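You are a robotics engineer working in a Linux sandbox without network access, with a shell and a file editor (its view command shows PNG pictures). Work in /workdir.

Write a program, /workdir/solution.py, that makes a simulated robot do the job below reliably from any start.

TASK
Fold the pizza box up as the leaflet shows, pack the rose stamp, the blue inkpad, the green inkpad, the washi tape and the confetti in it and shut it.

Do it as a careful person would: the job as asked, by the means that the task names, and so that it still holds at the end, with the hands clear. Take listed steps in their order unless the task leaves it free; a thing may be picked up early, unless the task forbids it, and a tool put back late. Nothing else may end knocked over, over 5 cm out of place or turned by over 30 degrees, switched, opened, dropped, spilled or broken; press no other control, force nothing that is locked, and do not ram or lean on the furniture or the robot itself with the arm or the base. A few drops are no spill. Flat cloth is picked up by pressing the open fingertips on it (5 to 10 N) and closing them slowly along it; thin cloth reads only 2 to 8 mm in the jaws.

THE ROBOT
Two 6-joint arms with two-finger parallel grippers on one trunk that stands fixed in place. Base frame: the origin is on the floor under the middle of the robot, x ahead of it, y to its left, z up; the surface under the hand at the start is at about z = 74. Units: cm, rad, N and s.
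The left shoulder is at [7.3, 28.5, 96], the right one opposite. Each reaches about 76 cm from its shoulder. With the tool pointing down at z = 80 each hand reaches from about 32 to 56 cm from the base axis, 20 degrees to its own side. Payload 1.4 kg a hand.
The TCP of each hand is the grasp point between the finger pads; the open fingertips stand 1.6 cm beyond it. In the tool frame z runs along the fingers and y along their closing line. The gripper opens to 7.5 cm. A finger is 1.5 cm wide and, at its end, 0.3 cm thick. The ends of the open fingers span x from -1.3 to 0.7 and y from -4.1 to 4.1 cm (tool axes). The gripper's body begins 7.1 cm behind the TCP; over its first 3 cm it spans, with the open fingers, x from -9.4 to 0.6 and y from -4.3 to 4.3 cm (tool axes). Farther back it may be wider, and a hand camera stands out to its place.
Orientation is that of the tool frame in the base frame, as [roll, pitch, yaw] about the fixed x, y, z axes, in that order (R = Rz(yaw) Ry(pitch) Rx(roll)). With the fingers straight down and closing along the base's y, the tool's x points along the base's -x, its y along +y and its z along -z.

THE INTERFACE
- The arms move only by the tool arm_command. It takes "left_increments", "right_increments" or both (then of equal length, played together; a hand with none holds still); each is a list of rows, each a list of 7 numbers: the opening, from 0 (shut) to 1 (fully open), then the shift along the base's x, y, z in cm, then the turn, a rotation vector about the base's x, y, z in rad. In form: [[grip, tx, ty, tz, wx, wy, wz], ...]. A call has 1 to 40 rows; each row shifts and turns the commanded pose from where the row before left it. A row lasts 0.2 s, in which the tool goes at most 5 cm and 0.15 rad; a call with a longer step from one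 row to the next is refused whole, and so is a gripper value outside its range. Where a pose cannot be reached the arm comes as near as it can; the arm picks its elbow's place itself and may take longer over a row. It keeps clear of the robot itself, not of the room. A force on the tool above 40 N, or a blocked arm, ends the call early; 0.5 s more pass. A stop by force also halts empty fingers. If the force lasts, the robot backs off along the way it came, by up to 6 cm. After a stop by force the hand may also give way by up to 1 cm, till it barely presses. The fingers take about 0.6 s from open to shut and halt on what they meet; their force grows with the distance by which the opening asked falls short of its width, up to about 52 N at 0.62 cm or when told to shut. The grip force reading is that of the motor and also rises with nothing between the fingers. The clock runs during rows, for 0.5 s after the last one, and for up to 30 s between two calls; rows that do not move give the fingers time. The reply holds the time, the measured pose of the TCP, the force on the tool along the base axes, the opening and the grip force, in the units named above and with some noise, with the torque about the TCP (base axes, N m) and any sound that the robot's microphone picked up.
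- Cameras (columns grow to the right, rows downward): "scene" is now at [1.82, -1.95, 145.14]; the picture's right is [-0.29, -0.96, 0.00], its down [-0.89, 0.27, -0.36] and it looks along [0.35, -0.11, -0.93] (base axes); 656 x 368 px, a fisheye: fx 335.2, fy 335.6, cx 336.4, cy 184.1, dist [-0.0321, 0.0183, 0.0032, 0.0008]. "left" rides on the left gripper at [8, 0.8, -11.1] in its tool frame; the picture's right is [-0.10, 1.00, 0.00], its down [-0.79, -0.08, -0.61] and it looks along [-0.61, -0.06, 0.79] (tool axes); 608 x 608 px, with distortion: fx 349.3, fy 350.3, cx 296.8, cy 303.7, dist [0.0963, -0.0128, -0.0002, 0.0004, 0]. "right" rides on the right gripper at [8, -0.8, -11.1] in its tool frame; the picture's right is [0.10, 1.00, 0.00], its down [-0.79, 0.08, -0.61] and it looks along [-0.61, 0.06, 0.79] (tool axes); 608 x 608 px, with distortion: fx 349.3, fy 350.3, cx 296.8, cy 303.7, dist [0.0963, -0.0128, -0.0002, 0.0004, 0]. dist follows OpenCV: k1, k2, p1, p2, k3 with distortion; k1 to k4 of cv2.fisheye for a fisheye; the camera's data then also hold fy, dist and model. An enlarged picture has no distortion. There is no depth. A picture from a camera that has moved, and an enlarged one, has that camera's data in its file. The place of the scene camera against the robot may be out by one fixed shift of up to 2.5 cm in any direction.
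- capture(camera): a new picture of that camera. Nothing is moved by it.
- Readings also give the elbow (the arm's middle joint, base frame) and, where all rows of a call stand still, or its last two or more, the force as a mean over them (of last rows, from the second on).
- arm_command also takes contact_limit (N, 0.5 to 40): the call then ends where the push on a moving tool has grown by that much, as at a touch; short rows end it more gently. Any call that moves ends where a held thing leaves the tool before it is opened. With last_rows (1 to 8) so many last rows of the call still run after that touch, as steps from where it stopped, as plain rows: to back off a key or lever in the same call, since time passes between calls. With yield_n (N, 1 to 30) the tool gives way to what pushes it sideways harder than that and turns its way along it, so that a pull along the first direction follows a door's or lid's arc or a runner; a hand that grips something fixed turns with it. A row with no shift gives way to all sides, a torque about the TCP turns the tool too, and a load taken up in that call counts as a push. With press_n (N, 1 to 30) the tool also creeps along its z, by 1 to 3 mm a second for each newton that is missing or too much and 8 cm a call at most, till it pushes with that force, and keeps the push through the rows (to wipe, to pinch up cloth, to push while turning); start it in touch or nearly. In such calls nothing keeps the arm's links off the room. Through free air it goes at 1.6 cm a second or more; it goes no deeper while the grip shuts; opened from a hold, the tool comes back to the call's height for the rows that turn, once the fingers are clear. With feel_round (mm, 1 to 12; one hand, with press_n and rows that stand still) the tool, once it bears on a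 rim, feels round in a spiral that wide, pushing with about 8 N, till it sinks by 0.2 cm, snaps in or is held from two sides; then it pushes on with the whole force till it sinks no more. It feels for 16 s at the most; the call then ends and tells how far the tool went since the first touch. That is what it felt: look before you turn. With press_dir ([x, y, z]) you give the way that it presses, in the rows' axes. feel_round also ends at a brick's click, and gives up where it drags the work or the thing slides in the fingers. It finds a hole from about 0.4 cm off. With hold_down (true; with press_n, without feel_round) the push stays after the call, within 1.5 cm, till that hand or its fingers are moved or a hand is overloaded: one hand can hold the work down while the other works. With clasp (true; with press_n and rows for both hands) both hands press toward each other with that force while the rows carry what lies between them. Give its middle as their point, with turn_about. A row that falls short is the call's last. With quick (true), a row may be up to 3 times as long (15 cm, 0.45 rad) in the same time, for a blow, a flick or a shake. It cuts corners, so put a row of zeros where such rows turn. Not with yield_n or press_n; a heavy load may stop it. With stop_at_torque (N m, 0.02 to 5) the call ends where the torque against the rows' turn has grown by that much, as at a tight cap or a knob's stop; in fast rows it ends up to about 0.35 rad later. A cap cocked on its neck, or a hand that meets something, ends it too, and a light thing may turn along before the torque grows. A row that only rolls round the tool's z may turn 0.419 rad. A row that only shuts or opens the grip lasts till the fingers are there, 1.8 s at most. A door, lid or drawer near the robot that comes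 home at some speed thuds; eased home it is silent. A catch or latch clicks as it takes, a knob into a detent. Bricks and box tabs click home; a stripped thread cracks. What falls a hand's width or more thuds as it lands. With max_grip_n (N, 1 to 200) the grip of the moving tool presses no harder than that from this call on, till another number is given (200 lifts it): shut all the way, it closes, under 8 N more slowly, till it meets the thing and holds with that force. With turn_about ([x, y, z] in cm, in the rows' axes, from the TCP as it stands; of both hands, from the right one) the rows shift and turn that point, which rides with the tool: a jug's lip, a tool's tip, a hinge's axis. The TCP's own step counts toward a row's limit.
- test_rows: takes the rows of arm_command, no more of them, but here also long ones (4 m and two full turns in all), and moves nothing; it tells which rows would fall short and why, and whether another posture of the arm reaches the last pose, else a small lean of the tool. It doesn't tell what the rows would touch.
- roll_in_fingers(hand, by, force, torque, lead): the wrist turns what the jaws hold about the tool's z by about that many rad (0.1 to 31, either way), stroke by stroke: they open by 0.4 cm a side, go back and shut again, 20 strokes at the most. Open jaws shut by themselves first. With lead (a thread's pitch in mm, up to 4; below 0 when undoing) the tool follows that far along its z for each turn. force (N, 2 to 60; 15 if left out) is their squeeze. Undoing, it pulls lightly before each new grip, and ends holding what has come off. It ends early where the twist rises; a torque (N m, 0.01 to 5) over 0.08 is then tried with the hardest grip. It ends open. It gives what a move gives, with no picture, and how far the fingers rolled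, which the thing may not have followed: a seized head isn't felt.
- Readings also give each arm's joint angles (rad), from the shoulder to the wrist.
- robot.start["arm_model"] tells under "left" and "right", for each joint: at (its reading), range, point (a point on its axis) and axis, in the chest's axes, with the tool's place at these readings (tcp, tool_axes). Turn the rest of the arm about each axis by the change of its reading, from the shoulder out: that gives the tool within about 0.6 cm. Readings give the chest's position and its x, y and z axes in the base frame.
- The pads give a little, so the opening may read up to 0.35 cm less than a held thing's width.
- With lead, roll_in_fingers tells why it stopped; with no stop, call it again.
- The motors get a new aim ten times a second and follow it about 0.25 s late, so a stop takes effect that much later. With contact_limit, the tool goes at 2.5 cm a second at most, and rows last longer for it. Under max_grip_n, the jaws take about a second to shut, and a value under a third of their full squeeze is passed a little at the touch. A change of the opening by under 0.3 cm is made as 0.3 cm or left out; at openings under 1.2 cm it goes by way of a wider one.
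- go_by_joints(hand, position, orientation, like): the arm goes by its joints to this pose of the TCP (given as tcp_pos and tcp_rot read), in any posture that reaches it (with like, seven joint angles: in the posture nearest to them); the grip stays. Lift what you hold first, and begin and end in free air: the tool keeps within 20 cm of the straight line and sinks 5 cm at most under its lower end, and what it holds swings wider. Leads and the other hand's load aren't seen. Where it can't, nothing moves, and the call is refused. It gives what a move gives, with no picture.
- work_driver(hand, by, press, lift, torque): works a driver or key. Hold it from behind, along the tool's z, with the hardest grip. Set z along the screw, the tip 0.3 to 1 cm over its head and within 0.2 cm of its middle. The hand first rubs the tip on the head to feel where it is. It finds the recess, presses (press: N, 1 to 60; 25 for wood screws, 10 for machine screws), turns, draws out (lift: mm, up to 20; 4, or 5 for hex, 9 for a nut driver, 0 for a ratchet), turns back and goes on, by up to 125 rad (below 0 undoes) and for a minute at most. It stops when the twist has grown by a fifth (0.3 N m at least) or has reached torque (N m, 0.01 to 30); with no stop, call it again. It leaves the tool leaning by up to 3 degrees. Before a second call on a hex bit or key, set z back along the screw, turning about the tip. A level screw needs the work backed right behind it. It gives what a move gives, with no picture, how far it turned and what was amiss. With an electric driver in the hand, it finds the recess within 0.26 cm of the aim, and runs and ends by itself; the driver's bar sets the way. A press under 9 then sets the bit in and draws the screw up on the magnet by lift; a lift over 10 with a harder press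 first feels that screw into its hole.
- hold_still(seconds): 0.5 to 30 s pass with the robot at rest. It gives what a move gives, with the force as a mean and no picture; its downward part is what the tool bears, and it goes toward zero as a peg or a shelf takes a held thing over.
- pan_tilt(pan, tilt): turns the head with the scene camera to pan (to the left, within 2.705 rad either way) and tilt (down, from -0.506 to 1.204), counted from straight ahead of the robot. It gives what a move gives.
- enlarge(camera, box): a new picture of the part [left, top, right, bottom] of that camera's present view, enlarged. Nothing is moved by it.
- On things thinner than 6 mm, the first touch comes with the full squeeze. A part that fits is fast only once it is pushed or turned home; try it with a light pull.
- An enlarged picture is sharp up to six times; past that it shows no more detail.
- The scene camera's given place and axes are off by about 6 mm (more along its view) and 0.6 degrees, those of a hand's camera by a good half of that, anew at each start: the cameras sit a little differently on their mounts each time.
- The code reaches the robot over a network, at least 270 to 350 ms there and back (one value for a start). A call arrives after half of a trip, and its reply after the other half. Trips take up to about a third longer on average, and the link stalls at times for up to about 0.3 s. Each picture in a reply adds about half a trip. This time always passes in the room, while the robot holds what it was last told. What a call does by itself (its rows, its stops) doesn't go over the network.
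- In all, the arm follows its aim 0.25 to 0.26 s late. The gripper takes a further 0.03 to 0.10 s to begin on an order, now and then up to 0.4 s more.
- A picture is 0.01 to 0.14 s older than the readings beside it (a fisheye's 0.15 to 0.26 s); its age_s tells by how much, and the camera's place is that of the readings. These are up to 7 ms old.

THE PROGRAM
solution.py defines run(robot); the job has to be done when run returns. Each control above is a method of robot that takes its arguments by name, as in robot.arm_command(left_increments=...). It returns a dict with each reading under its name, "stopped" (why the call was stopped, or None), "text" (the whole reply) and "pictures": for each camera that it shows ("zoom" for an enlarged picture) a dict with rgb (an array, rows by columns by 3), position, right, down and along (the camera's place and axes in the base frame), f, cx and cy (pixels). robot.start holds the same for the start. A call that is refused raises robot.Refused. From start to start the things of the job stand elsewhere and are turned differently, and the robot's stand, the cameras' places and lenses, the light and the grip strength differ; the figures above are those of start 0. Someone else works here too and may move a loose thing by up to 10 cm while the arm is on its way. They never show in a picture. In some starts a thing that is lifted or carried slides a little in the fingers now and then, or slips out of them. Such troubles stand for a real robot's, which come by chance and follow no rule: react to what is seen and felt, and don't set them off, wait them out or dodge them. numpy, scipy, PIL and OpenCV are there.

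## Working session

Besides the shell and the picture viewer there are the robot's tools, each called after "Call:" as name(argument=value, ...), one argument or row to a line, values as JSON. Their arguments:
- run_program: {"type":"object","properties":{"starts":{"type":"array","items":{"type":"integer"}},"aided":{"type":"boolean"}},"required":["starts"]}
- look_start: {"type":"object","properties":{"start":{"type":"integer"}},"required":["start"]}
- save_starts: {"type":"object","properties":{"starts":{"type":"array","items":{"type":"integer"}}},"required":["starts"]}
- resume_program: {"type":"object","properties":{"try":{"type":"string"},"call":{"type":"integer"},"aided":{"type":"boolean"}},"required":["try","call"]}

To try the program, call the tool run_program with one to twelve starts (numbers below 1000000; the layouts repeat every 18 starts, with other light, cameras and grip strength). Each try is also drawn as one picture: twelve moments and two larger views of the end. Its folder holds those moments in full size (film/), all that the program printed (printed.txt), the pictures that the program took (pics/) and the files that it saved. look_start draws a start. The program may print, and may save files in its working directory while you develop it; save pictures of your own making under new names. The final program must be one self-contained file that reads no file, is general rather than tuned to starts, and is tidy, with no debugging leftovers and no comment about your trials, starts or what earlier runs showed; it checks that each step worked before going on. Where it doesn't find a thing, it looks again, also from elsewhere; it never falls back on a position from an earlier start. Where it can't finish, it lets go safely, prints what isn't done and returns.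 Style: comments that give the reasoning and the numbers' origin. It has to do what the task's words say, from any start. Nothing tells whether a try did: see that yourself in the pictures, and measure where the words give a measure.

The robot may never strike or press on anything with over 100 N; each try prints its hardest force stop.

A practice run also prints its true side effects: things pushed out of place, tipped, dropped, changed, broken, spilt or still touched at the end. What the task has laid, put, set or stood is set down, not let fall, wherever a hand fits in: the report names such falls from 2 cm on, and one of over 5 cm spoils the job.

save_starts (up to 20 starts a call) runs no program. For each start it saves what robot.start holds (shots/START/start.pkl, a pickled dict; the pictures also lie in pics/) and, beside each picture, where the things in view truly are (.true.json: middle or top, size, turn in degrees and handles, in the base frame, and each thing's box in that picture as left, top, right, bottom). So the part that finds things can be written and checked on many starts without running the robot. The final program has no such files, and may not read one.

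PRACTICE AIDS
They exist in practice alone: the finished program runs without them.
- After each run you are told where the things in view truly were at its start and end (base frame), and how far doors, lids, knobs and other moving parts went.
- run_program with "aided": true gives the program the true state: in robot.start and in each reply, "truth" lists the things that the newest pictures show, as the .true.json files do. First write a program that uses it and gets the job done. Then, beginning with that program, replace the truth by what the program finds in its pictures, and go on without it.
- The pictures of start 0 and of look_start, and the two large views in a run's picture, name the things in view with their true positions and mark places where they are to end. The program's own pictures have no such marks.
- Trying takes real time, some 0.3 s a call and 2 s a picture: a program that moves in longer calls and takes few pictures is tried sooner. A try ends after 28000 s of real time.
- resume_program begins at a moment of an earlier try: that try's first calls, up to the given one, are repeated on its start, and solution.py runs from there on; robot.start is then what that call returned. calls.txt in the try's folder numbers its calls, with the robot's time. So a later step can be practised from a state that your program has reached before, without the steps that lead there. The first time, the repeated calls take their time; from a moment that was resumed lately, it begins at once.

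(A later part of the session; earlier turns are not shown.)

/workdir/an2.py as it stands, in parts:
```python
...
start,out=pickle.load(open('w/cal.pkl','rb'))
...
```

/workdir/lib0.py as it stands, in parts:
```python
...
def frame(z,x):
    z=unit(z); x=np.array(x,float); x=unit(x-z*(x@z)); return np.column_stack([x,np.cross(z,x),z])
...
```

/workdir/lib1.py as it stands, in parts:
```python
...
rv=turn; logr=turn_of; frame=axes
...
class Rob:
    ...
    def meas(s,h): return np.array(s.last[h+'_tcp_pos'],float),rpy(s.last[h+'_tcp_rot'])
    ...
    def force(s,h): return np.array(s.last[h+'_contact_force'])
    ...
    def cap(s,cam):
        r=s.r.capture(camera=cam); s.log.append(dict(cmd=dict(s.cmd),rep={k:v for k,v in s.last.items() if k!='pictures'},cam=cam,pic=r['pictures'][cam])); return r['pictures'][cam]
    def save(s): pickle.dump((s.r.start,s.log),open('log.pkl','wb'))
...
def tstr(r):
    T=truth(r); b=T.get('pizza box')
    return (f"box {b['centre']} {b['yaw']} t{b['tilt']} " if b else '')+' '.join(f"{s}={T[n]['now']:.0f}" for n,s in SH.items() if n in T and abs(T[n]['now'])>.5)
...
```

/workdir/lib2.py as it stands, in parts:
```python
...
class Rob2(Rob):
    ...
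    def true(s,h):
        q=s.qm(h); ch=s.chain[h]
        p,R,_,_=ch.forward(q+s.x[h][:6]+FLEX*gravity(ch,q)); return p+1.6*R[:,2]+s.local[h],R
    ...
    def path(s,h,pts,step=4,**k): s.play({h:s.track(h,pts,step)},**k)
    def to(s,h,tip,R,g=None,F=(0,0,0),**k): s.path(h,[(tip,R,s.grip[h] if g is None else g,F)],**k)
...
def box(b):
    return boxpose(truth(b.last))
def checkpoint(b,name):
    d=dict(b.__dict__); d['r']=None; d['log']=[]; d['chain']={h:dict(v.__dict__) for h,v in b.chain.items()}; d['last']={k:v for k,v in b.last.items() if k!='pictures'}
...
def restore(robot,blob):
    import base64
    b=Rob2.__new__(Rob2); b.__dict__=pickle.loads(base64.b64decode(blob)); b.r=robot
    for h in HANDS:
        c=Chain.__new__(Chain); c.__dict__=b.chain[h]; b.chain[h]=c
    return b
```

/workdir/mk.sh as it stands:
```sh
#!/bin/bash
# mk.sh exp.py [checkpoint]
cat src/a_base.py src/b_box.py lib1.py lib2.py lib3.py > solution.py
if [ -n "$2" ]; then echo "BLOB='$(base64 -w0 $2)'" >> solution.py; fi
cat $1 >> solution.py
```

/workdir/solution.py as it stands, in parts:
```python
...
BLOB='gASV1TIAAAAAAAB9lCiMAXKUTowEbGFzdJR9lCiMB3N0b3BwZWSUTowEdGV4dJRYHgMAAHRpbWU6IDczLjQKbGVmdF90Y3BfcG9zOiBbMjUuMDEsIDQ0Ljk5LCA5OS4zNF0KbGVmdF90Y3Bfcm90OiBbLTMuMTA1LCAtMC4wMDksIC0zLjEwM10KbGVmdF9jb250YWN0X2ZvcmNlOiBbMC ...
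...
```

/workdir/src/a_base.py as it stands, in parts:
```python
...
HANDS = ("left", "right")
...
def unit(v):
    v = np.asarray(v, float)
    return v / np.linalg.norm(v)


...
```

Call:
resume_program(
  try="runs/008_start16",
  call=30,
  aided=true,
)

```text
start 16: the program ran to its end; ended at 164 s after 45 calls; force stops 0; side effects: none; picture: runs/010_start16/film.png
truly, at the start (base frame, cm): pizza box middle [42.8, 14.5, 74.1], turned 0.0 degrees; rose stamp middle [49.5, -10.6, 75.4], turned -85.0 degrees; blue inkpad middle [56.7, -10.4, 75.3], turned -94.0 degrees; green inkpad middle [56.7, -17.6, 75.3], turned -86.0 degrees; washi tape middle [49.5, -17.7, 75.3], turned -90.0 degrees; confetti middle [42.3, -14.0, 75.4], turned -90.0 degrees; pizza box left front ear middle [32.2, 4.8, 74.1], turned to -0.0 degrees (shut 90.0, open 0.0); pizza box left side middle [32.1, 14.5, 74.1], turned to -0.0 degrees (shut 90.0, open 0.0); pizza box front wall middle [42.8, 4.8, 74.1], turned to -0.0 degrees (shut 90.0, open 0.0); pizza box wall top middle [42.8, 2.0, 74.1], turned to -0.0 degrees (shut 90.0, open 0.0); pizza box inner wall middle [42.8, -0.8, 74.1], turned to -0.0 degrees (shut 90.0, open 0.0); pizza box left back ear middle [32.2, 24.1, 74.1], turned to 0.0 degrees (shut 90.0, open 0.0); pizza box back wall middle [42.8, 24.1, 74.1], turned to -0.0 degrees (shut 90.0, open 0.0); pizza box right front ear middle [53.5, 4.8, 74.1], turned to -0.0 degrees (shut 90.0, open 0.0); pizza box right side middle [53.6, 14.5, 74.1], turned to -0.0 degrees (shut 90.0, open 0.0); pizza box left lid wing middle [33.2, 33.7, 74.1], turned to 0.0 degrees (shut 90.0, open 0.0)
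truly, at the end (base frame, cm): pizza box middle [44.1, 14.6, 74.1], turned 1.0 degrees; rose stamp middle [49.5, -10.6, 75.4], turned -85.0 degrees; blue inkpad middle [56.7, -10.4, 75.3], turned -94.0 degrees; green inkpad middle [56.7, -17.6, 75.3], turned -86.0 degrees; washi tape middle [49.5, -17.7, 75.3], turned -90.0 degrees; confetti middle [42.3, -14.0, 75.4], turned -90.0 degrees; pizza box left side middle [33.6, 14.4, 75.2], turned to 24.1 degrees (shut 90.0, open 0.0); pizza box left back ear middle [33.5, 24.0, 75.2], turned to 0.2 degrees (shut 90.0, open 0.0); pizza box left front ear middle [33.8, 4.7, 75.2], turned to -0.0 degrees (shut 90.0, open 0.0); pizza box back wall middle [43.9, 24.3, 74.1], turned to 0.0 degrees (shut 90.0, open 0.0); pizza box front wall middle [44.3, 5.0, 74.1], turned to 0.1 degrees (shut 90.0, open 0.0); pizza box wall top middle [44.3, 2.1, 74.1], turned to -0.1 degrees (shut 90.0, open 0.0); pizza box inner wall middle [44.4, -0.7, 74.1], turned to -0.0 degrees (shut 90.0, open 0.0); pizza box left lid wing middle [34.1, 33.6, 74.1], turned to 0.1 degrees (shut 90.0, open 0.0); pizza box right side middle [54.8, 14.8, 74.2], turned to 0.9 degrees (shut 90.0, open 0.0); pizza box lid middle [43.8, 33.5, 74.1], turned to -0.0 degrees (shut 90.0, open 0.0)
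truly, parts that move: pizza box left front ear turns from 90 (shut) to 0 (open) degrees: -0 at the start, -0 to -0 on the way, -0 at the end; pizza box left side turns from 90 (shut) to 0 (open) degrees: -0 at the start, -0 to 52.1 on the way, 24.1 at the end; pizza box front wall turns from 90 (shut) to 0 (open) degrees: -0 at the start, -0 to 0.2 on the way, 0.1 at the end; pizza box wall top turns from 90 (shut) to 0 (open) degrees: -0 at the start, -0.1 to -0 on the way, -0.1 at the end; pizza box inner wall turns from 90 (shut) to 0 (open) degrees: -0 at the start, -0 to -0 on the way, -0 at the end; pizza box left back ear turns from 90 (shut) to 0 (open) degrees: 0 at the start, 0 to 0.2 on the way, 0.2 at the end; pizza box back wall turns from 90 (shut) to 0 (open) degrees: -0 at the start, -0 to 0.1 on the way, 0 at the end; pizza box right front ear turns from 90 (shut) to 0 (open) degrees: -0 at the start, -0 to 0.2 on the way, 0.2 at the end
pnp-model [-0.18 -0.29 -0.37] [-0.73 -0.29  0.57]
down left t 80.8 p [31.81 14.89 75.53] err [0.39 0.12 0.93] rerr [ 0.16 -0.78  0.15] F [-0.1  0.6  5.9] gap 7.44
[ 0.    0.   -0.41]
gap 6.21 10.7 box [42.3, 14.5, 74.1] 0.0 t0 
ui 7.813550636255933
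26 -23.8 [-7.89 -0.19  0.27] [ 2.   0.6 15. ] gap 4.5 box [42.3, 14.4, 74.1] 0.0 t0 LS=9
open box [42.6, 14.5, 74.1] 0.0 t0 LS=9
back box [42.6, 14.5, 74.1] 0.0 t0 LS=9
down left t 103.0 p [31.69 14.83 75.55] err [0.47 0.06 0.94] rerr [ 0.04 -1.06 -0.19] F [ 1.4 -0.6  7.1] gap 7.5
[ 0.    0.   -0.43]
gap 6.33 5.1 box [42.1, 14.5, 74.1] 0.0 t0 LS=9
ui 7.583416177893639
26 -25.0 [-7.74 -0.12  0.29] [-1.4  0.6 14.6] gap 5.43 box [42.4, 14.5, 74.1] 0.0 t0 LS=39
open box [42.6, 14.6, 74.1] 0.0 t0 LS=16
back box [42.6, 14.6, 74.1] 0.0 t0 LS=16
down left t 124.9 p [31.68 15.02 75.53] err [0.46 0.15 0.91] rerr [ 0.05 -0.77  0.04] F [-0.9  1.4  6.3] gap 7.5
[ 0.   0.  -0.4]
gap 6.15 6.0 box [42.0, 14.5, 74.1] 0.0 t0 LS=16
ui 7.711934748657399
26 -25.0 [-7.87 -0.1   0.29] [-4.7  0.1 15.9] gap 5.13 box [42.4, 14.5, 74.1] 1.0 t0 LS=44
open box [43.5, 14.4, 74.1] 1.0 t0 LS=19 RS=1
back box [43.5, 14.4, 74.1] 0.0 t0 LS=19 RS=1
down left t 146.2 p [32.55 14.76 75.52] err [0.45 0.07 0.96] rerr [-0.1  -0.94 -0.3 ] F [0.5 1.1 6.9] gap 7.5
[ 0.    0.   -0.41]
gap 6.0 8.6 box [42.9, 14.4, 74.1] 0.0 t0 LS=19 RS=1
ui 7.790250744961192
26 -24.5 [-7.67  0.04  0.28] [ 1.6 -0.9 14.8] gap 5.34 box [42.9, 14.4, 74.1] 0.0 t0 LS=52 RS=1
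open box [44.1, 14.6, 74.1] 1.0 t0 LS=24 RS=1
back box [44.1, 14.6, 74.1] 1.0 t0 LS=24 RS=1
```

```bash
cd /workdir && tail -1 runs/010_start16/calls.txt; python3 - <<'EOF'
s=open('lib2.py').read()
s=s.replace("    return b\n","    b.last=robot.start\n    if robot.start['time']>b_time+.5: b.cmd={h:b.meas(h) for h in HANDS}; b.grip={h:min(1,b.last[h+'_finger_gap']/7.5) for h in HANDS}\n    return b\n").replace("b.r=robot\n    for h in HANDS:\n        c=Chain","b.r=robot; b_time=b.last['time']\n    for h in HANDS:\n        c=Chain")
open('lib2.py','w').write(s)
EOF
cat > e6.py <<'EOF'
def run(robot):
    b=restore(robot,BLOB); b.local['left'][2]=-.4
    c,B=box(b)
    W=lambda u,v,z: c+B@np.array([u,v,z])
    h='left'
    d=unit([0.45,0.9,0]); Rh=frame(d*np.sin(.85)+[0,0,-np.cos(.85)],-d)
    b.to(h,W(-16,4,9),B@frame([0,0,-1],[0,1,0]),0)
    b.to('right',W(4,-5,4),Rh); b.to('right',W(4,-5,.6),Rh,step=1); b.to('right',W(4,-5,.5),Rh,F=(0,0,-12))
    R=B@rv([0,-.35,0])@frame([0,0,-1],[0,1,0]); R0=B@frame([0,0,-1],[0,1,0])
    def P(a,r): t=np.radians(a); return W(-8.13-r*np.cos(t)-.3*np.sin(t),3,r*np.sin(t))
    b.to(h,W(-14.5,3,.6),R,0)
    b.path(h,[(W(-12.6,3,.6),R,0,(0,0,0))]+[(P(a,4),R,0,(0,0,0)) for a in range(20,61,10)],step=1); print(b.force(h),tstr(b.last))
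    for top in [75,90,110,130,150,170]:
        pts=[(P(a,4),R0,0,(0,0,0)) for a in list(range(60,top,15))+[top]]
        b.path(h,pts,step=1.5,hold=2); print(top,b.force(h),b.true(h)[0]-P(top,4),tstr(b.last))
        b.path(h,pts[::-1]+[(P(35,4.5),R,0,(0,0,0))],step=1.5,hold=2); print('   free',tstr(b.last))
    print(tstr(robot.hold_still(seconds=20)))
    pts=[(P(a,4),R0,0,(0,0,0)) for a in list(range(60,171,15))]
    b.path(h,pts+[(P(175,4),R0,0,(0,0,-8))],step=1.5,hold=2); print(b.force(h),tstr(b.last)); print(tstr(robot.hold_still(seconds=10)))
    b.cap(h)
    b.path(h,pts[::-1]+[(P(45,4.5),R,0,(0,0,0))],step=1.5,hold=2); print('   free',tstr(b.last))
    print(tstr(robot.hold_still(seconds=20)))
    b.to(h,W(-16,4,12),R0); b.cap(h)
    b.save()
EOF
./mk.sh e6.py runs/008_start16/cal.ck
```

```text
75 164.2 s arm_command
```

```bash
cd /workdir; ls; ls runs; cat mk.sh; cat e6.py; cat lib1.py lib2.py
```

```text
an1.py
an2.py
an3.py
an4.py
an5.py
e1.py
e2.py
e3.py
e4.py
e5.py
e6.py
geo0.py
lastrun.sh
lib0.py
lib1.py
lib2.py
lib3.py
mk.sh
mont.py
pics
runs
shots
solution.py
src
start0
w
002_start0
003_start5
004_start5
005_start11
006_start5
007_start16
008_start16
009_start16
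010_start16
#!/bin/bash
# mk.sh exp.py [checkpoint]
cat src/a_base.py src/b_box.py lib1.py lib2.py lib3.py > solution.py
if [ -n "$2" ]; then echo "BLOB='$(base64 -w0 $2)'" >> solution.py; fi
cat $1 >> solution.py
def run(robot):
    b=restore(robot,BLOB); b.local['left'][2]=-.4
    c,B=box(b)
    W=lambda u,v,z: c+B@np.array([u,v,z])
    h='left'
    d=unit([0.45,0.9,0]); Rh=frame(d*np.sin(.85)+[0,0,-np.cos(.85)],-d)
    b.to(h,W(-16,4,9),B@frame([0,0,-1],[0,1,0]),0)
    b.to('right',W(4,-5,4),Rh); b.to('right',W(4,-5,.6),Rh,step=1); b.to('right',W(4,-5,.5),Rh,F=(0,0,-12))
    R=B@rv([0,-.35,0])@frame([0,0,-1],[0,1,0]); R0=B@frame([0,0,-1],[0,1,0])
    def P(a,r): t=np.radians(a); return W(-8.13-r*np.cos(t)-.3*np.sin(t),3,r*np.sin(t))
    b.to(h,W(-14.5,3,.6),R,0)
    b.path(h,[(W(-12.6,3,.6),R,0,(0,0,0))]+[(P(a,4),R,0,(0,0,0)) for a in range(20,61,10)],step=1); print(b.force(h),tstr(b.last))
    for top in [75,90,110,130,150,170]:
        pts=[(P(a,4),R0,0,(0,0,0)) for a in list(range(60,top,15))+[top]]
        b.path(h,pts,step=1.5,hold=2); print(top,b.force(h),b.true(h)[0]-P(top,4),tstr(b.last))
        b.path(h,pts[::-1]+[(P(35,4.5),R,0,(0,0,0))],step=1.5,hold=2); print('   free',tstr(b.last))
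    print(tstr(robot.hold_still(seconds=20)))
    pts=[(P(a,4),R0,0,(0,0,0)) for a in list(range(60,171,15))]
    b.path(h,pts+[(P(175,4),R0,0,(0,0,-8))],step=1.5,hold=2); print(b.force(h),tstr(b.last)); print(tstr(robot.hold_still(seconds=10)))
    b.cap(h)
    b.path(h,pts[::-1]+[(P(45,4.5),R,0,(0,0,0))],step=1.5,hold=2); print('   free',tstr(b.last))
    print(tstr(robot.hold_still(seconds=20)))
    b.to(h,W(-16,4,12),R0); b.cap(h)
    b.save()
import pickle,time
np.set_printoptions(precision=2,suppress=True,linewidth=200)
rv=turn; logr=turn_of; frame=axes
def rpy(a): return Rotation.from_euler('xyz',a).as_matrix()
DOWN=frame([0,0,-1],[-1,0,0])
class Rob:
    def __init__(s,robot):
        s.r=robot; s.last=robot.start
        s.cmd={h:s.meas(h) for h in HANDS}
        s.grip={h:min(1,s.last[h+'_finger_gap']/7.5) for h in HANDS}
        s.chain={h:Chain(robot.start,h) for h in HANDS}
        s.log=[]
    def meas(s,h): return np.array(s.last[h+'_tcp_pos'],float),rpy(s.last[h+'_tcp_rot'])
    def q(s,h): return np.array(s.last[h+'_joint angles'])[[0,1,3,4,5,6]]
    def force(s,h): return np.array(s.last[h+'_contact_force'])
    def go(s,step=4,rstep=.14,hold=0,kw={},**T):
        n=1
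        for h,(p,R,g) in T.items():
            p0,R0=s.cmd[h]
            n=max(n,int(np.ceil(np.linalg.norm(np.array(p)-p0)/step)),int(np.ceil(np.linalg.norm(logr(R@R0.T))/rstep)))
        rows={h:[[g,*((np.array(p)-s.cmd[h][0])/n),*(logr(R@s.cmd[h][1].T)/n)]]*n+[[g,0,0,0,0,0,0]]*hold for h,(p,R,g) in T.items()}
        for i in range(0,n+hold,40):
            s.last=s.r.arm_command(**{h+'_increments':[[float(x) for x in r] for r in v[i:i+40]] for h,v in rows.items()},**kw)
            if s.last['stopped']: print('STOP',s.last['stopped']); break
        for h,(p,R,g) in T.items():
            s.cmd[h]=(np.array(p,float),R); s.grip[h]=g
        s.log.append(dict(cmd=dict(s.cmd),rep={k:v for k,v in s.last.items() if k!='pictures'}))
        return s.last
    def cap(s,cam):
        r=s.r.capture(camera=cam); s.log.append(dict(cmd=dict(s.cmd),rep={k:v for k,v in s.last.items() if k!='pictures'},cam=cam,pic=r['pictures'][cam])); return r['pictures'][cam]
    def save(s): pickle.dump((s.r.start,s.log),open('log.pkl','wb'))
    def rep(s,h,tag=''):
        p,R=s.meas(h); c,Rc=s.cmd[h]
        print(tag,h,'t',s.last['time'],'p',p,'err',p-c,'rerr',np.degrees(logr(R@Rc.T)),'F',s.force(h),'gap',s.last[h+'_finger_gap'])
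def truth(r):
    return {t['name'].replace('pizza box ',''):t for t in r['truth']}
SH={'left side':'LS','right side':'RS','left front ear':'LFE','right front ear':'RFE','left back ear':'LBE','right back ear':'RBE','front wall':'FW','wall top':'WT','inner wall':'IW','back wall':'BW','lid':'LID','lid flap':'FL','left lid wing':'LW','right lid wing':'RW'}
def tstr(r):
    T=truth(r); b=T.get('pizza box')
    return (f"box {b['centre']} {b['yaw']} t{b['tilt']} " if b else '')+' '.join(f"{s}={T[n]['now']:.0f}" for n,s in SH.items() if n in T and abs(T[n]['now'])>.5)
def zoom(robot,pic,P,half):
    q=project(pic,P); 
    return robot.enlarge(camera='scene',box=[int(q[0]-half),int(max(0,q[1]-half)),int(q[0]+half),int(min(368,q[1]+half))])
def project(pic,P):
    P=np.asarray(P,float); d=P-pic['position']
    X,Y,Z=d@pic['right'],d@pic['down'],d@pic['along']
    x,y=X/Z,Y/Z; m=pic.get('model'); 
    if m=='fisheye':
        r=np.hypot(X,Y); t=np.arctan2(r,Z); k=pic['dist']; td=t*(1+k[0]*t**2+k[1]*t**4+k[2]*t**6+k[3]*t**8); x,y=X*td/np.maximum(r,1e-9),Y*td/np.maximum(r,1e-9)
    elif m=='radial':
        k1,k2,p1,p2,k3=pic['dist']; r2=x*x+y*y; s=1+k1*r2+k2*r2**2+k3*r2**3
        x,y=x*s+2*p1*x*y+p2*(r2+2*x*x),y*s+p1*(r2+2*y*y)+2*p2*x*y
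    return np.stack([pic['f']*x+pic['cx'],pic.get('fy',pic['f'])*y+pic['cy']],-1)
from scipy.optimize import least_squares
from scipy.ndimage import map_coordinates
exec_an1=None
MASS=np.array([0.15,1.24,0.85,0.46,0.35,0.55])
KP=np.array([80,80,80,10,10,10.])
FLEX=np.radians([.03,.03,.03,.6,.6,.6])
def gravity(ch,q):
    p,R,pts,dirs=ch.forward(q)
    com=np.array([pts[0],(pts[1]+pts[2])/2,(pts[2]+pts[3])/2,(pts[3]+pts[4])/2,(pts[4]+pts[5])/2,pts[5]+3*R[:,2]])
    return np.array([np.cross(com[i:]-pts[i],-9.81*MASS[i:,None]*UP).sum(0)@dirs[i] for i in range(6)])/100
class Rob2(Rob):
    def __init__(s,robot):
        super().__init__(robot)
        s.x={h:np.zeros(12) for h in HANDS}; s.obs={h:[] for h in HANDS}; s.local={h:np.zeros(3) for h in HANDS}
    def qm(s,h): return s.chain[h].inverse(*s.meas(h),s.q(h))[0]
    def true(s,h):
        q=s.qm(h); ch=s.chain[h]
        p,R,_,_=ch.forward(q+s.x[h][:6]+FLEX*gravity(ch,q)); return p+1.6*R[:,2]+s.local[h],R
    def observe(s,h,c,B,w=1):
        v=View(s.cap(h)); p,R=s.meas(h); q=s.qm(h); x=s.x[h]
        cp=R.T@(v.p-p); cR=R.T@v.R
        tip,Rt=s.true(h); v.p=tip-1.6*Rt[:,2]+Rt@(cp+x[6:9]); v.R=Rt@turn(x[9:12])@cR
        res=pnp(v,c,B,radii=(45,30,15,8,4,3) if len(s.obs[h])<4 else (20,10,5,3))
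        if res is None or res[2].max()>.5: print('no pnp',res and res[:3]); return None
        s.obs[h].append((q,gravity(s.chain[h],q),cp,cR,v.p,v.R,w/(.15+res[2].max())))
        Rt2=v.R@(turn(x[9:12])@cR).T; tip2=v.p-Rt2@(cp+x[6:9])+1.6*Rt2[:,2]
        return tip2,Rt2,tip,Rt
    def fit(s,h):
        ch=s.chain[h]
        def res(x):
            r=[]
            for q,g,cp,cR,vp,vR,w in s.obs[h]:
                p,R,_,_=ch.forward(q+x[:6]+FLEX*g); Rc=R@turn(x[9:12])@cR; pc=p+R@(cp+x[6:9]); Dm=vR@Rc.T; tip=p+1.6*R[:,2]
                r.append(w*np.r_[vp+Dm@(tip-pc)-tip,20*logr(Dm)])
            return np.r_[np.ravel(r),x[:6]/.04,x[6:9]/.3,x[9:12]/.006]
        s.x[h]=least_squares(res,s.x[h]).x
    def plan(s,h,tip,R,F=(0,0,0),q0=None):
        F=np.array(F,float); M=F[3:] if len(F)>3 else np.zeros(3); F=F[:3]
        ch=s.chain[h]; tip=np.array(tip,float)-s.local[h]
        q,m=ch.inverse(tip-1.6*R[:,2],R,s.q(h) if q0 is None else q0)
        if m>.3: print('unreachable',h,tip,round(m,2),q)
        _,_,pts,dirs=ch.forward(q); tau=(np.cross(dirs,tip-pts)@F+dirs@M)/100
        qc=q-s.x[h][:6]-FLEX*(gravity(ch,q)-tau)+tau/KP
        qq=np.clip(qc,ch.low+[.02,.02,.25,.02,.02,.02],ch.high-.02)
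        if np.abs(qq-qc).max()>.005: print('clipped',h,qq-qc)
        return qq
    def mkrows(s,h,qs,gs):
        rows=[]; p0,R0=s.cmd[h]
        for q,g in zip(qs,gs):
            p,R,_,_=s.chain[h].forward(q); rows.append([float(x) for x in (g,*(p-p0),*logr(R@R0.T))]); p0,R0=p,R
        return rows,(p0,R0)
    def play(s,tracks,kw={},hold=0):
        rows={};end={}
        for h,(qs,gs) in tracks.items():
            rows[h],end[h]=s.mkrows(h,qs,gs); rows[h]+=[[float(gs[-1]),0,0,0,0,0,0]]*hold
        n=len(rows[h])
        for i in range(0,n,40):
            s.last=s.r.arm_command(**{h+'_increments':v[i:i+40] for h,v in rows.items()},**kw)
            extra=[l for l in s.last['text'].split('\n') if not l.startswith(('time','left_','right_','chest','head','left joints','right joints','stops so'))]
            if extra: print('NOTE',extra)
            bad=s.last['stopped'] or 'out of reach' in s.last['text']
            if bad: break
        for h,(qs,gs) in tracks.items():
            s.cmd[h]=s.meas(h) if bad else end[h]; s.grip[h]=gs[-1]
        s.log.append(dict(cmd=dict(s.cmd),rep={k:v for k,v in s.last.items() if k!='pictures'}))
    def qcmd(s,h): return s.chain[h].inverse(*s.cmd[h],s.q(h))[0]
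    def track(s,h,pts,step=4):
        q0=s.qcmd(h); g0=s.grip[h]; ch=s.chain[h]; qs=[];gs=[]
        for tip,R,g,F in pts:
            q=s.plan(h,tip,R,F,q0); n=1
            while True:
                P=[ch.forward(q0+(q-q0)*k/n)[:2] for k in range(n+1)]
                m=max(max(np.linalg.norm(a[0]-b[0])/step,np.linalg.norm(logr(a[1]@b[1].T))/.14) for a,b in zip(P,P[1:]))
                if m<=1: break
                n=max(n+1,int(n*m))
            qs+=[q0+(q-q0)*k/n for k in range(1,n+1)]; gs+=[g0+(g-g0)*k/n for k in range(1,n+1)]; q0=q; g0=g
        return qs,gs
    def path(s,h,pts,step=4,**k): s.play({h:s.track(h,pts,step)},**k)
    def to(s,h,tip,R,g=None,F=(0,0,0),**k): s.path(h,[(tip,R,s.grip[h] if g is None else g,F)],**k)
    def park(s,h): s.to(h,[25,45 if h=='left' else -30,98],DOWN,0)
    def calibrate(s,h,c,B):
        W=lambda u,v,z: c+B@np.array([u,v,z]); sg=1 if h=='left' else -1
        base=np.array([6,30*sg,74]); out=unit(c-base); side=np.cross(UP,out)
        for (u,v,z,lean,roll) in [(0,0,12,.35,0),(4,-6,10,.6,1.2),(-4,-6,10,.5,-1.2),(-3,4,8,.8,0),(0,0,7,.3,1.5),(0,-3,7,.3,-1.5)]:
            while True:
                R=frame(out*np.sin(lean)-UP*np.cos(lean),-out*np.cos(roll)+side*np.sin(roll))
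                if s.chain[h].inverse(W(u,v,z)-1.6*R[:,2],R,s.q(h))[1]<.1 or lean>1.2: break
                lean+=.1
            s.to(h,W(u,v,z),R,hold=2); o=s.observe(h,c,B); s.fit(h)
        print(h,'cal',np.degrees(s.x[h][:6]),s.x[h][6:9],len(s.obs[h]))
def box(b):
    return boxpose(truth(b.last))
def checkpoint(b,name):
    d=dict(b.__dict__); d['r']=None; d['log']=[]; d['chain']={h:dict(v.__dict__) for h,v in b.chain.items()}; d['last']={k:v for k,v in b.last.items() if k!='pictures'}
    print('CHECKPOINT',name,b.last['time']); pickle.dump(d,open(name+'.ck','wb'))
def restore(robot,blob):
    import base64
    b=Rob2.__new__(Rob2); b.__dict__=pickle.loads(base64.b64decode(blob)); b.r=robot; b_time=b.last['time']
    for h in HANDS:
        c=Chain.__new__(Chain); c.__dict__=b.chain[h]; b.chain[h]=c
    b.last=robot.start
    if robot.start['time']>b_time+.5: b.cmd={h:b.meas(h) for h in HANDS}; b.grip={h:min(1,b.last[h+'_finger_gap']/7.5) for h in HANDS}
    return b
```

```bash
cd /workdir; cat src/a_base.py src/b_box.py lib3.py
```

```text
import numpy as np
import cv2
from scipy.spatial.transform import Rotation

UP = np.array([0.0, 0.0, 1.0])
HANDS = ("left", "right")
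TABLE = 74.0


def unit(v):
    v = np.asarray(v, float)
    return v / np.linalg.norm(v)


def turn(vector):
    """Rotation matrix of a rotation vector."""
    return cv2.Rodrigues(np.asarray(vector, float))[0]


def turn_of(matrix):
    """Rotation vector of a rotation matrix."""
    return Rotation.from_matrix(matrix).as_rotvec()


def axes(z, x):
    """Tool axes with the fingers along z and the camera side as near to x as can be."""
    z = unit(z)
    x = unit(np.asarray(x, float) - z * np.dot(x, z))
    return np.column_stack([x, np.cross(z, x), z])


class Chain:
    """Kinematics of one arm, from robot.start["arm_model"]."""

    def __init__(self, start, hand):
        model = start["arm_model"][hand]
        used = [0, 1, 3, 4, 5, 6]
        chest = np.array(start["chest position"], float)
        self.used = used
        self.at = np.array(model["at"])[used]
        self.low, self.high = np.array(model["range"])[used].T
        self.points = np.array(model["point"])[used] + chest
        self.dirs = np.array([unit(a) for a in np.array(model["axis"])[used]])
        self.tcp = np.array(model["tcp"]) + chest
        u, _, vt = np.linalg.svd(np.array(model["tool_axes"]).T)
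        self.tool = u @ vt

    def forward(self, q):
        """TCP, tool axes, and each joint's point and axis at the joint angles q."""
        R, t = np.eye(3), np.zeros(3)
        points, dirs = np.empty((6, 3)), np.empty((6, 3))
        for i in range(6):
            points[i], dirs[i] = R @ self.points[i] + t, R @ self.dirs[i]
            step = turn(dirs[i] * (q[i] - self.at[i]))
            R, t = step @ R, step @ (t - points[i]) + points[i]
        return R @ self.tcp + t, R @ self.tool, points, dirs

    def inverse(self, p, R, q):
        """Joint angles nearest to q for a pose, and by how much (cm) they miss it."""
        q = np.array(q, float)
        for _ in range(40):
            p0, R0, points, dirs = self.forward(q)
            miss = np.r_[p - p0, 20 * turn_of(R @ R0.T)]
            if miss @ miss < 1e-6:
                break
            J = np.vstack([np.cross(dirs, p0 - points).T, 20 * dirs.T])
            step = np.linalg.solve(J.T @ J + 0.5 * np.eye(6), J.T @ miss)
            step *= min(1.0, 0.4 / max(np.abs(step).max(), 1e-9))
            new = np.clip(q + step, self.low, self.high)
            if np.abs(new - q).max() < 1e-5:
                break
            q = new
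        return q, float(np.linalg.norm(miss))


# The blank, in its own frame: u across (right side at +u), v from the front wall toward the lid,
# origin under the middle of the bottom. Each panel: parent, a point on its crease, the crease's
# axis (a positive angle folds it up and in) and its outline as it lies flat.
CARD = 0.16


def _both(half):
    return half + [(-u, v) for u, v in reversed(half)]


def _panels():
    panels = {
        "bottom": (None, None, None, _both([(8.13, -7.06), (8.13, 7.06)])),
        "front": ("bottom", (0, -7.06), (-1, 0), _both([(8.2, -12.3), (8.2, -7.06)])),
        "top": ("front", (0, -12.23), (-1, 0), _both([(7.9, -12.81), (7.9, -12.23)])),
        "inner": ("top", (0, -12.81), (-1, 0), _both(
            [(2.7, -17.9), (2.95, -18.17), (6.05, -18.17), (6.3, -17.9), (7.6, -17.9), (7.88, -12.81)])),
        "back": ("bottom", (0, 7.06), (1, 0), _both([(8.15, 7.06), (8.15, 12.3)])),
        "lid": ("back", (0, 12.2), (1, 0), _both([(7.78, 12.2), (7.78, 25.5)])),
        "flap": ("lid", (0, 25.4), (1, 0), _both([(7.3, 25.4), (6.1, 29.95)])),
    }
    for s, name in ((-1, "L"), (1, "R")):
        def mirrored(points):
            return [(s * u, v) for u, v in points][::s]
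        panels["side" + name] = ("bottom", (s * 8.13, 0), (0, -s), mirrored(
            [(8.13, -6.88), (13.3, -6.88), (13.3, 6.88), (8.13, 6.88)]))
        ear = [(8.4, 6.78), (13.15, 6.78), (13.15, 10.75), (12.15, 12.75), (8.4, 12.75)]
        panels["earB" + name] = ("side" + name, (0, 6.78), (1, 0), mirrored(ear))
        panels["earF" + name] = ("side" + name, (0, -6.78), (-1, 0), mirrored([(u, -v) for u, v in ear[::-1]]))
        panels["wing" + name] = ("lid", (s * 7.66, 0), (0, -s), mirrored(
            [(7.66, 12.85), (8.55, 13.0), (9.45, 13.55), (10.35, 14.5), (11.25, 15.85), (12.15, 17.6),
             (12.15, 23.3), (7.66, 25.0)]))
    return panels


PANELS = _panels()
OUTLINES = {n: np.array([(u, v, CARD / 2) for u, v in p[3]]) for n, p in PANELS.items()}


def panel_frames(angles):
    """For each panel the (R, t) that takes its flat points to their folded place; angles in degrees."""
    frames = {}
    for name, (parent, point, axis, _) in PANELS.items():
        if parent is None:
            frames[name] = np.eye(3), np.zeros(3)
            continue
        R0, t0 = frames[parent]
        R = turn(np.radians(angles.get(name, 0.0)) * np.array([*axis, 0.0]))
        pivot = np.array([*point, CARD / 2])
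        frames[name] = R0 @ R, R0 @ (pivot - R @ pivot) + t0
    return frames


class View:
    """A picture with its camera; R's columns are the picture's right, down and along."""

    def __init__(self, picture):
        self.rgb = picture["rgb"]
        self.p = np.array(picture["position"], float)
        u, _, vt = np.linalg.svd(np.column_stack([picture[k] for k in ("right", "down", "along")]))
        self.R = u @ vt
        self.f = np.array([picture["f"], picture.get("fy", picture["f"])], float)
        self.c = np.array([picture["cx"], picture["cy"]], float)
        self.model, self.dist = picture.get("model"), picture.get("dist")

    def pixels(self, local):
        """Pixels of points given in the camera's axes."""
        X, Y, Z = np.moveaxis(local, -1, 0)
        if self.model == "fisheye":
            r = np.maximum(np.hypot(X, Y), 1e-9)
            t = np.arctan2(r, Z)
            k = self.dist
            scale = t * (1 + k[0] * t**2 + k[1] * t**4 + k[2] * t**6 + k[3] * t**8) / r
            x, y = X * scale, Y * scale
        else:
            Z = np.maximum(Z, 0.3)
            x, y = X / Z, Y / Z
            if self.model == "radial":
                k1, k2, p1, p2, k3 = self.dist
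                r2 = np.minimum(x * x + y * y, 2.0)  # the polynomial holds only within the picture
                s = 1 + k1 * r2 + k2 * r2**2 + k3 * r2**3
                x, y = (x * s + 2 * p1 * x * y + p2 * (r2 + 2 * x * x),
                        y * s + p1 * (r2 + 2 * y * y) + 2 * p2 * x * y)
        return np.stack([x, y], -1) * self.f + self.c

    def project(self, points):
        return self.pixels((np.asarray(points, float) - self.p) @ self.R)
def flat_edges():
    polys=[OUTLINES[n][:,:2] for n in PANELS]
    P=[];N=[]
    for poly in polys:
        for a,b in zip(poly,np.roll(poly,-1,0)):
            L=np.linalg.norm(b-a)
            if L<.8: continue
            d=(b-a)/L; n=np.array([d[1],-d[0]])
            for s in np.arange(.3,L-.29,.3):
                p=a+d*s
                if all(cv2.pointPolygonTest(q.astype(np.float32),tuple(map(float,p+n*k)),False)<0 for q in polys for k in(.15,.5)): P.append(p);N.append(n)
    return np.c_[P,np.full(len(P),CARD)],np.c_[N,np.zeros(len(P))]
EP,EN=flat_edges()
def redness(rgb):
    f=cv2.GaussianBlur(rgb.astype(np.float32),(0,0),.8)
    return (f[...,0]-(f[...,1]+f[...,2])/2)/(f.sum(2)+30), f.sum(2)/3
def pnp(view,c,B,radii=(45,30,15,8,4,3)):
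    red,val=redness(view.rgb); P=c+EP@B.T; N=EN@B.T
    H,Wd=red.shape
    for rad in radii:
        loc=(P-view.p)@view.R; q=view.project(P); 
        T=np.cross(UP,N); t=view.project(P+.05*T)-q; t/=np.linalg.norm(t,axis=1)[:,None]+1e-9
        n=np.c_[t[:,1],-t[:,0]]; n*=np.sign(((view.project(P+.05*N)-q)*n).sum(1))[:,None]
        ok=(loc[:,2]>3)&(q[:,0]>5)&(q[:,0]<Wd-5)&(q[:,1]>5)&(q[:,1]<H-5)
        s=np.arange(-rad-6,rad+6.1,.5); X=q[ok,None]+n[ok,None]*s[None,:,None]
        r=map_coordinates(red,[X[...,1],X[...,0]],order=1,mode='nearest'); v=map_coordinates(val,[X[...,1],X[...,0]],order=1,mode='nearest')
        rv_=r*v
        cross=(r[:,:-1]>.12)&(r[:,1:]<=.12)
        i=np.arange(12,len(s)-13); good=cross[:,i]&(r[:,i-8]>.17)&(r[:,i+12]<.06)&(v[:,i+12]>70)
        cost=np.where(good,np.abs(s[i]),1e9); j=cost.argmin(1); has=cost.min(1)<1e8; j=i[j]
        k=np.arange(len(j)); 
        # half height of the red excess
        half=rv_[k,j-8]/2; off=np.zeros(len(j))
        for m in k[has]:
            seg=rv_[m,j[m]-8:j[m]+8]; w=np.argmax(seg<half[m]); off[m]=s[j[m]-8+w-1]+.5*(seg[w-1]-half[m])/max(seg[w-1]-seg[w],1e-6) if w>0 else s[j[m]]
        Pk=P[ok][has]; nk=n[ok][has]; tk=(q[ok]+n[ok]*off[:,None])[has]
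        if len(Pk)<15: return None
        p0,R0=view.p.copy(),view.R.copy()
        f=lambda x:np.r_[((view.pixels((Pk-p0-x[:3])@(turn(x[3:]/20)@R0))-tk)*nk).sum(1),x*.3]
        sol=least_squares(f,np.zeros(6),loss='cauchy',f_scale=max(.7,rad/5))
        view.p=p0+sol.x[:3]; view.R=turn(sol.x[3:]/20)@R0
    e=f(sol.x)[:-6]; J=sol.jac
    return len(Pk),np.median(np.abs(e)),np.sqrt(np.diag(np.linalg.inv(J.T@J))),Pk,e
def draw(view,c,B,ang={},col=(0,255,0)):
    im=view.rgb[:,:,::-1].copy(); F=panel_frames(ang)
    for n,o in OUTLINES.items():
        R,t=F[n]; o=np.concatenate([np.linspace(a,b,12) for a,b in zip(o,np.roll(o,-1,0))]); Pw=c+(o@R.T+t)@B.T
        q=view.project(Pw); z=(Pw-view.p)@view.R[:,2]
        for a,b,za in zip(q[:-1],q[1:],z):
            if za>2: cv2.line(im,tuple((a*16).astype(int).tolist()),tuple((b*16).astype(int).tolist()),col,1,cv2.LINE_AA,4)
    return im
def boxpose(T):
    c=np.array([*T['pizza box']['centre'][:2],74.0]); y=np.radians(T['pizza box']['yaw'])
    return c,turn([0,0,y])
```

Call:
resume_program(
  try="runs/010_start16",
  call=75,
  aided=true,
)

```text
start 16: the program ran to its end; ended at 275 s after 26 calls; force stops 0; side effects: kit box is still touched; picture: runs/011_start16/film.png
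truly, at the start (base frame, cm): pizza box middle [42.8, 14.5, 74.1], turned 0.0 degrees; rose stamp middle [49.5, -10.6, 75.4], turned -85.0 degrees; blue inkpad middle [56.7, -10.4, 75.3], turned -94.0 degrees; green inkpad middle [56.7, -17.6, 75.3], turned -86.0 degrees; washi tape middle [49.5, -17.7, 75.3], turned -90.0 degrees; confetti middle [42.3, -14.0, 75.4], turned -90.0 degrees; pizza box left front ear middle [32.2, 4.8, 74.1], turned to -0.0 degrees (shut 90.0, open 0.0); pizza box left side middle [32.1, 14.5, 74.1], turned to -0.0 degrees (shut 90.0, open 0.0); pizza box front wall middle [42.8, 4.8, 74.1], turned to -0.0 degrees (shut 90.0, open 0.0); pizza box wall top middle [42.8, 2.0, 74.1], turned to -0.0 degrees (shut 90.0, open 0.0); pizza box inner wall middle [42.8, -0.8, 74.1], turned to -0.0 degrees (shut 90.0, open 0.0); pizza box left back ear middle [32.2, 24.1, 74.1], turned to 0.0 degrees (shut 90.0, open 0.0); pizza box back wall middle [42.8, 24.1, 74.1], turned to -0.0 degrees (shut 90.0, open 0.0); pizza box right front ear middle [53.5, 4.8, 74.1], turned to -0.0 degrees (shut 90.0, open 0.0); pizza box right side middle [53.6, 14.5, 74.1], turned to -0.0 degrees (shut 90.0, open 0.0); pizza box left lid wing middle [33.2, 33.7, 74.1], turned to 0.0 degrees (shut 90.0, open 0.0)
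truly, at the end (base frame, cm): pizza box middle [45.3, 14.8, 74.1], turned 1.0 degrees; rose stamp middle [49.5, -10.6, 75.4], turned -85.0 degrees; pizza box inside top [45.3, 14.9, 74.2], turned 1.0 degrees; washi tape middle [49.5, -17.7, 75.3], turned -90.0 degrees; confetti middle [42.3, -14.0, 75.4], turned -90.0 degrees; pizza box front wall middle [45.5, 5.1, 74.1], turned to 0.0 degrees (shut 90.0, open 0.0); pizza box wall top middle [45.5, 2.3, 74.1], turned to -0.1 degrees (shut 90.0, open 0.0); pizza box inner wall middle [45.6, -0.6, 74.1], turned to -0.0 degrees (shut 90.0, open 0.0); pizza box right front ear middle [56.1, 5.3, 74.2], turned to 0.1 degrees (shut 90.0, open 0.0); pizza box right side middle [56.0, 15.0, 74.2], turned to 0.9 degrees (shut 90.0, open 0.0); pizza box left front ear middle [35.0, 4.9, 75.2], turned to -0.0 degrees (shut 90.0, open 0.0); pizza box left side middle [34.8, 14.6, 75.2], turned to 24.0 degrees (shut 90.0, open 0.0); pizza box left back ear middle [34.7, 24.2, 75.2], turned to 0.2 degrees (shut 90.0, open 0.0); pizza box back wall middle [45.1, 24.4, 74.1], turned to 0.0 degrees (shut 90.0, open 0.0); pizza box right back ear middle [55.8, 24.6, 74.2], turned to 0.2 degrees (shut 90.0, open 0.0); pizza box left lid wing middle [35.3, 33.8, 74.1], turned to 0.2 degrees (shut 90.0, open 0.0)
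truly, parts that move: pizza box left front ear turns from 90 (shut) to 0 (open) degrees: -0 at the start, -0 to -0 on the way, -0 at the end; pizza box left side turns from 90 (shut) to 0 (open) degrees: -0 at the start, -0 to 52.1 on the way, 24 at the end; pizza box front wall turns from 90 (shut) to 0 (open) degrees: -0 at the start, -0 to 0.2 on the way, 0 at the end; pizza box wall top turns from 90 (shut) to 0 (open) degrees: -0 at the start, -0.1 to -0 on the way, -0.1 at the end; pizza box inner wall turns from 90 (shut) to 0 (open) degrees: -0 at the start, -0 to -0 on the way, -0 at the end; pizza box left back ear turns from 90 (shut) to 0 (open) degrees: 0 at the start, 0 to 0.2 on the way, 0.2 at the end; pizza box back wall turns from 90 (shut) to 0 (open) degrees: -0 at the start, -0 to 0.1 on the way, 0 at the end; pizza box right front ear turns from 90 (shut) to 0 (open) degrees: -0 at the start, -0 to 0.2 on the way, 0.1 at the end
NOTE ['stopped in row 4 (right hand): the arm was blocked (hand on something outside); the commanded pose is now the measured one']
[-0.7  0.1 -1.2] box [45.3, 14.8, 74.1] 1.0 t0 LS=24 RS=1
75 [-1.5  1.3  0. ] [ 0.22 -0.19  0.03] box [45.3, 14.8, 74.1] 1.0 t0 LS=24 RS=1
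   free box [45.3, 14.8, 74.1] 1.0 t0 LS=24 RS=1
90 [-1.3  0.3  1.3] [ 0.13 -0.34 -0.08] box [45.3, 14.8, 74.1] 1.0 t0 LS=24 RS=1
   free box [45.3, 14.8, 74.1] 1.0 t0 LS=24 RS=1
110 [-2.7  2.3  0.6] [ 0.11 -0.26  0.07] box [45.3, 14.8, 74.1] 1.0 t0 LS=24 RS=1
   free box [45.3, 14.8, 74.1] 1.0 t0 LS=24 RS=1
130 [-1.1  0.9 -0.6] [ 0.01 -0.14  0.01] box [45.3, 14.8, 74.1] 1.0 t0 LS=24 RS=1
   free box [45.3, 14.8, 74.1] 1.0 t0 LS=24 RS=1
150 [ 0.   0.5 -0.1] [-0.05 -0.17  0.04] box [45.3, 14.8, 74.1] 1.0 t0 LS=24 RS=1
   free box [45.3, 14.8, 74.1] 1.0 t0 LS=24 RS=1
170 [-1.4  0.8  1.5] [-0.12 -0.12  0.25] box [45.3, 14.8, 74.1] 1.0 t0 LS=24 RS=1
   free box [45.3, 14.8, 74.1] 1.0 t0 LS=24 RS=1
box [45.3, 14.8, 74.1] 1.0 t0 LS=24 RS=1
[-3.7  1.5  8.4] box [45.3, 14.8, 74.1] 1.0 t0 LS=24 RS=1
box [45.3, 14.8, 74.1] 1.0 t0 LS=24 RS=1
   free box [45.3, 14.8, 74.1] 1.0 t0 LS=24 RS=1
box [45.3, 14.8, 74.1] 1.0 t0 LS=24 RS=1
```

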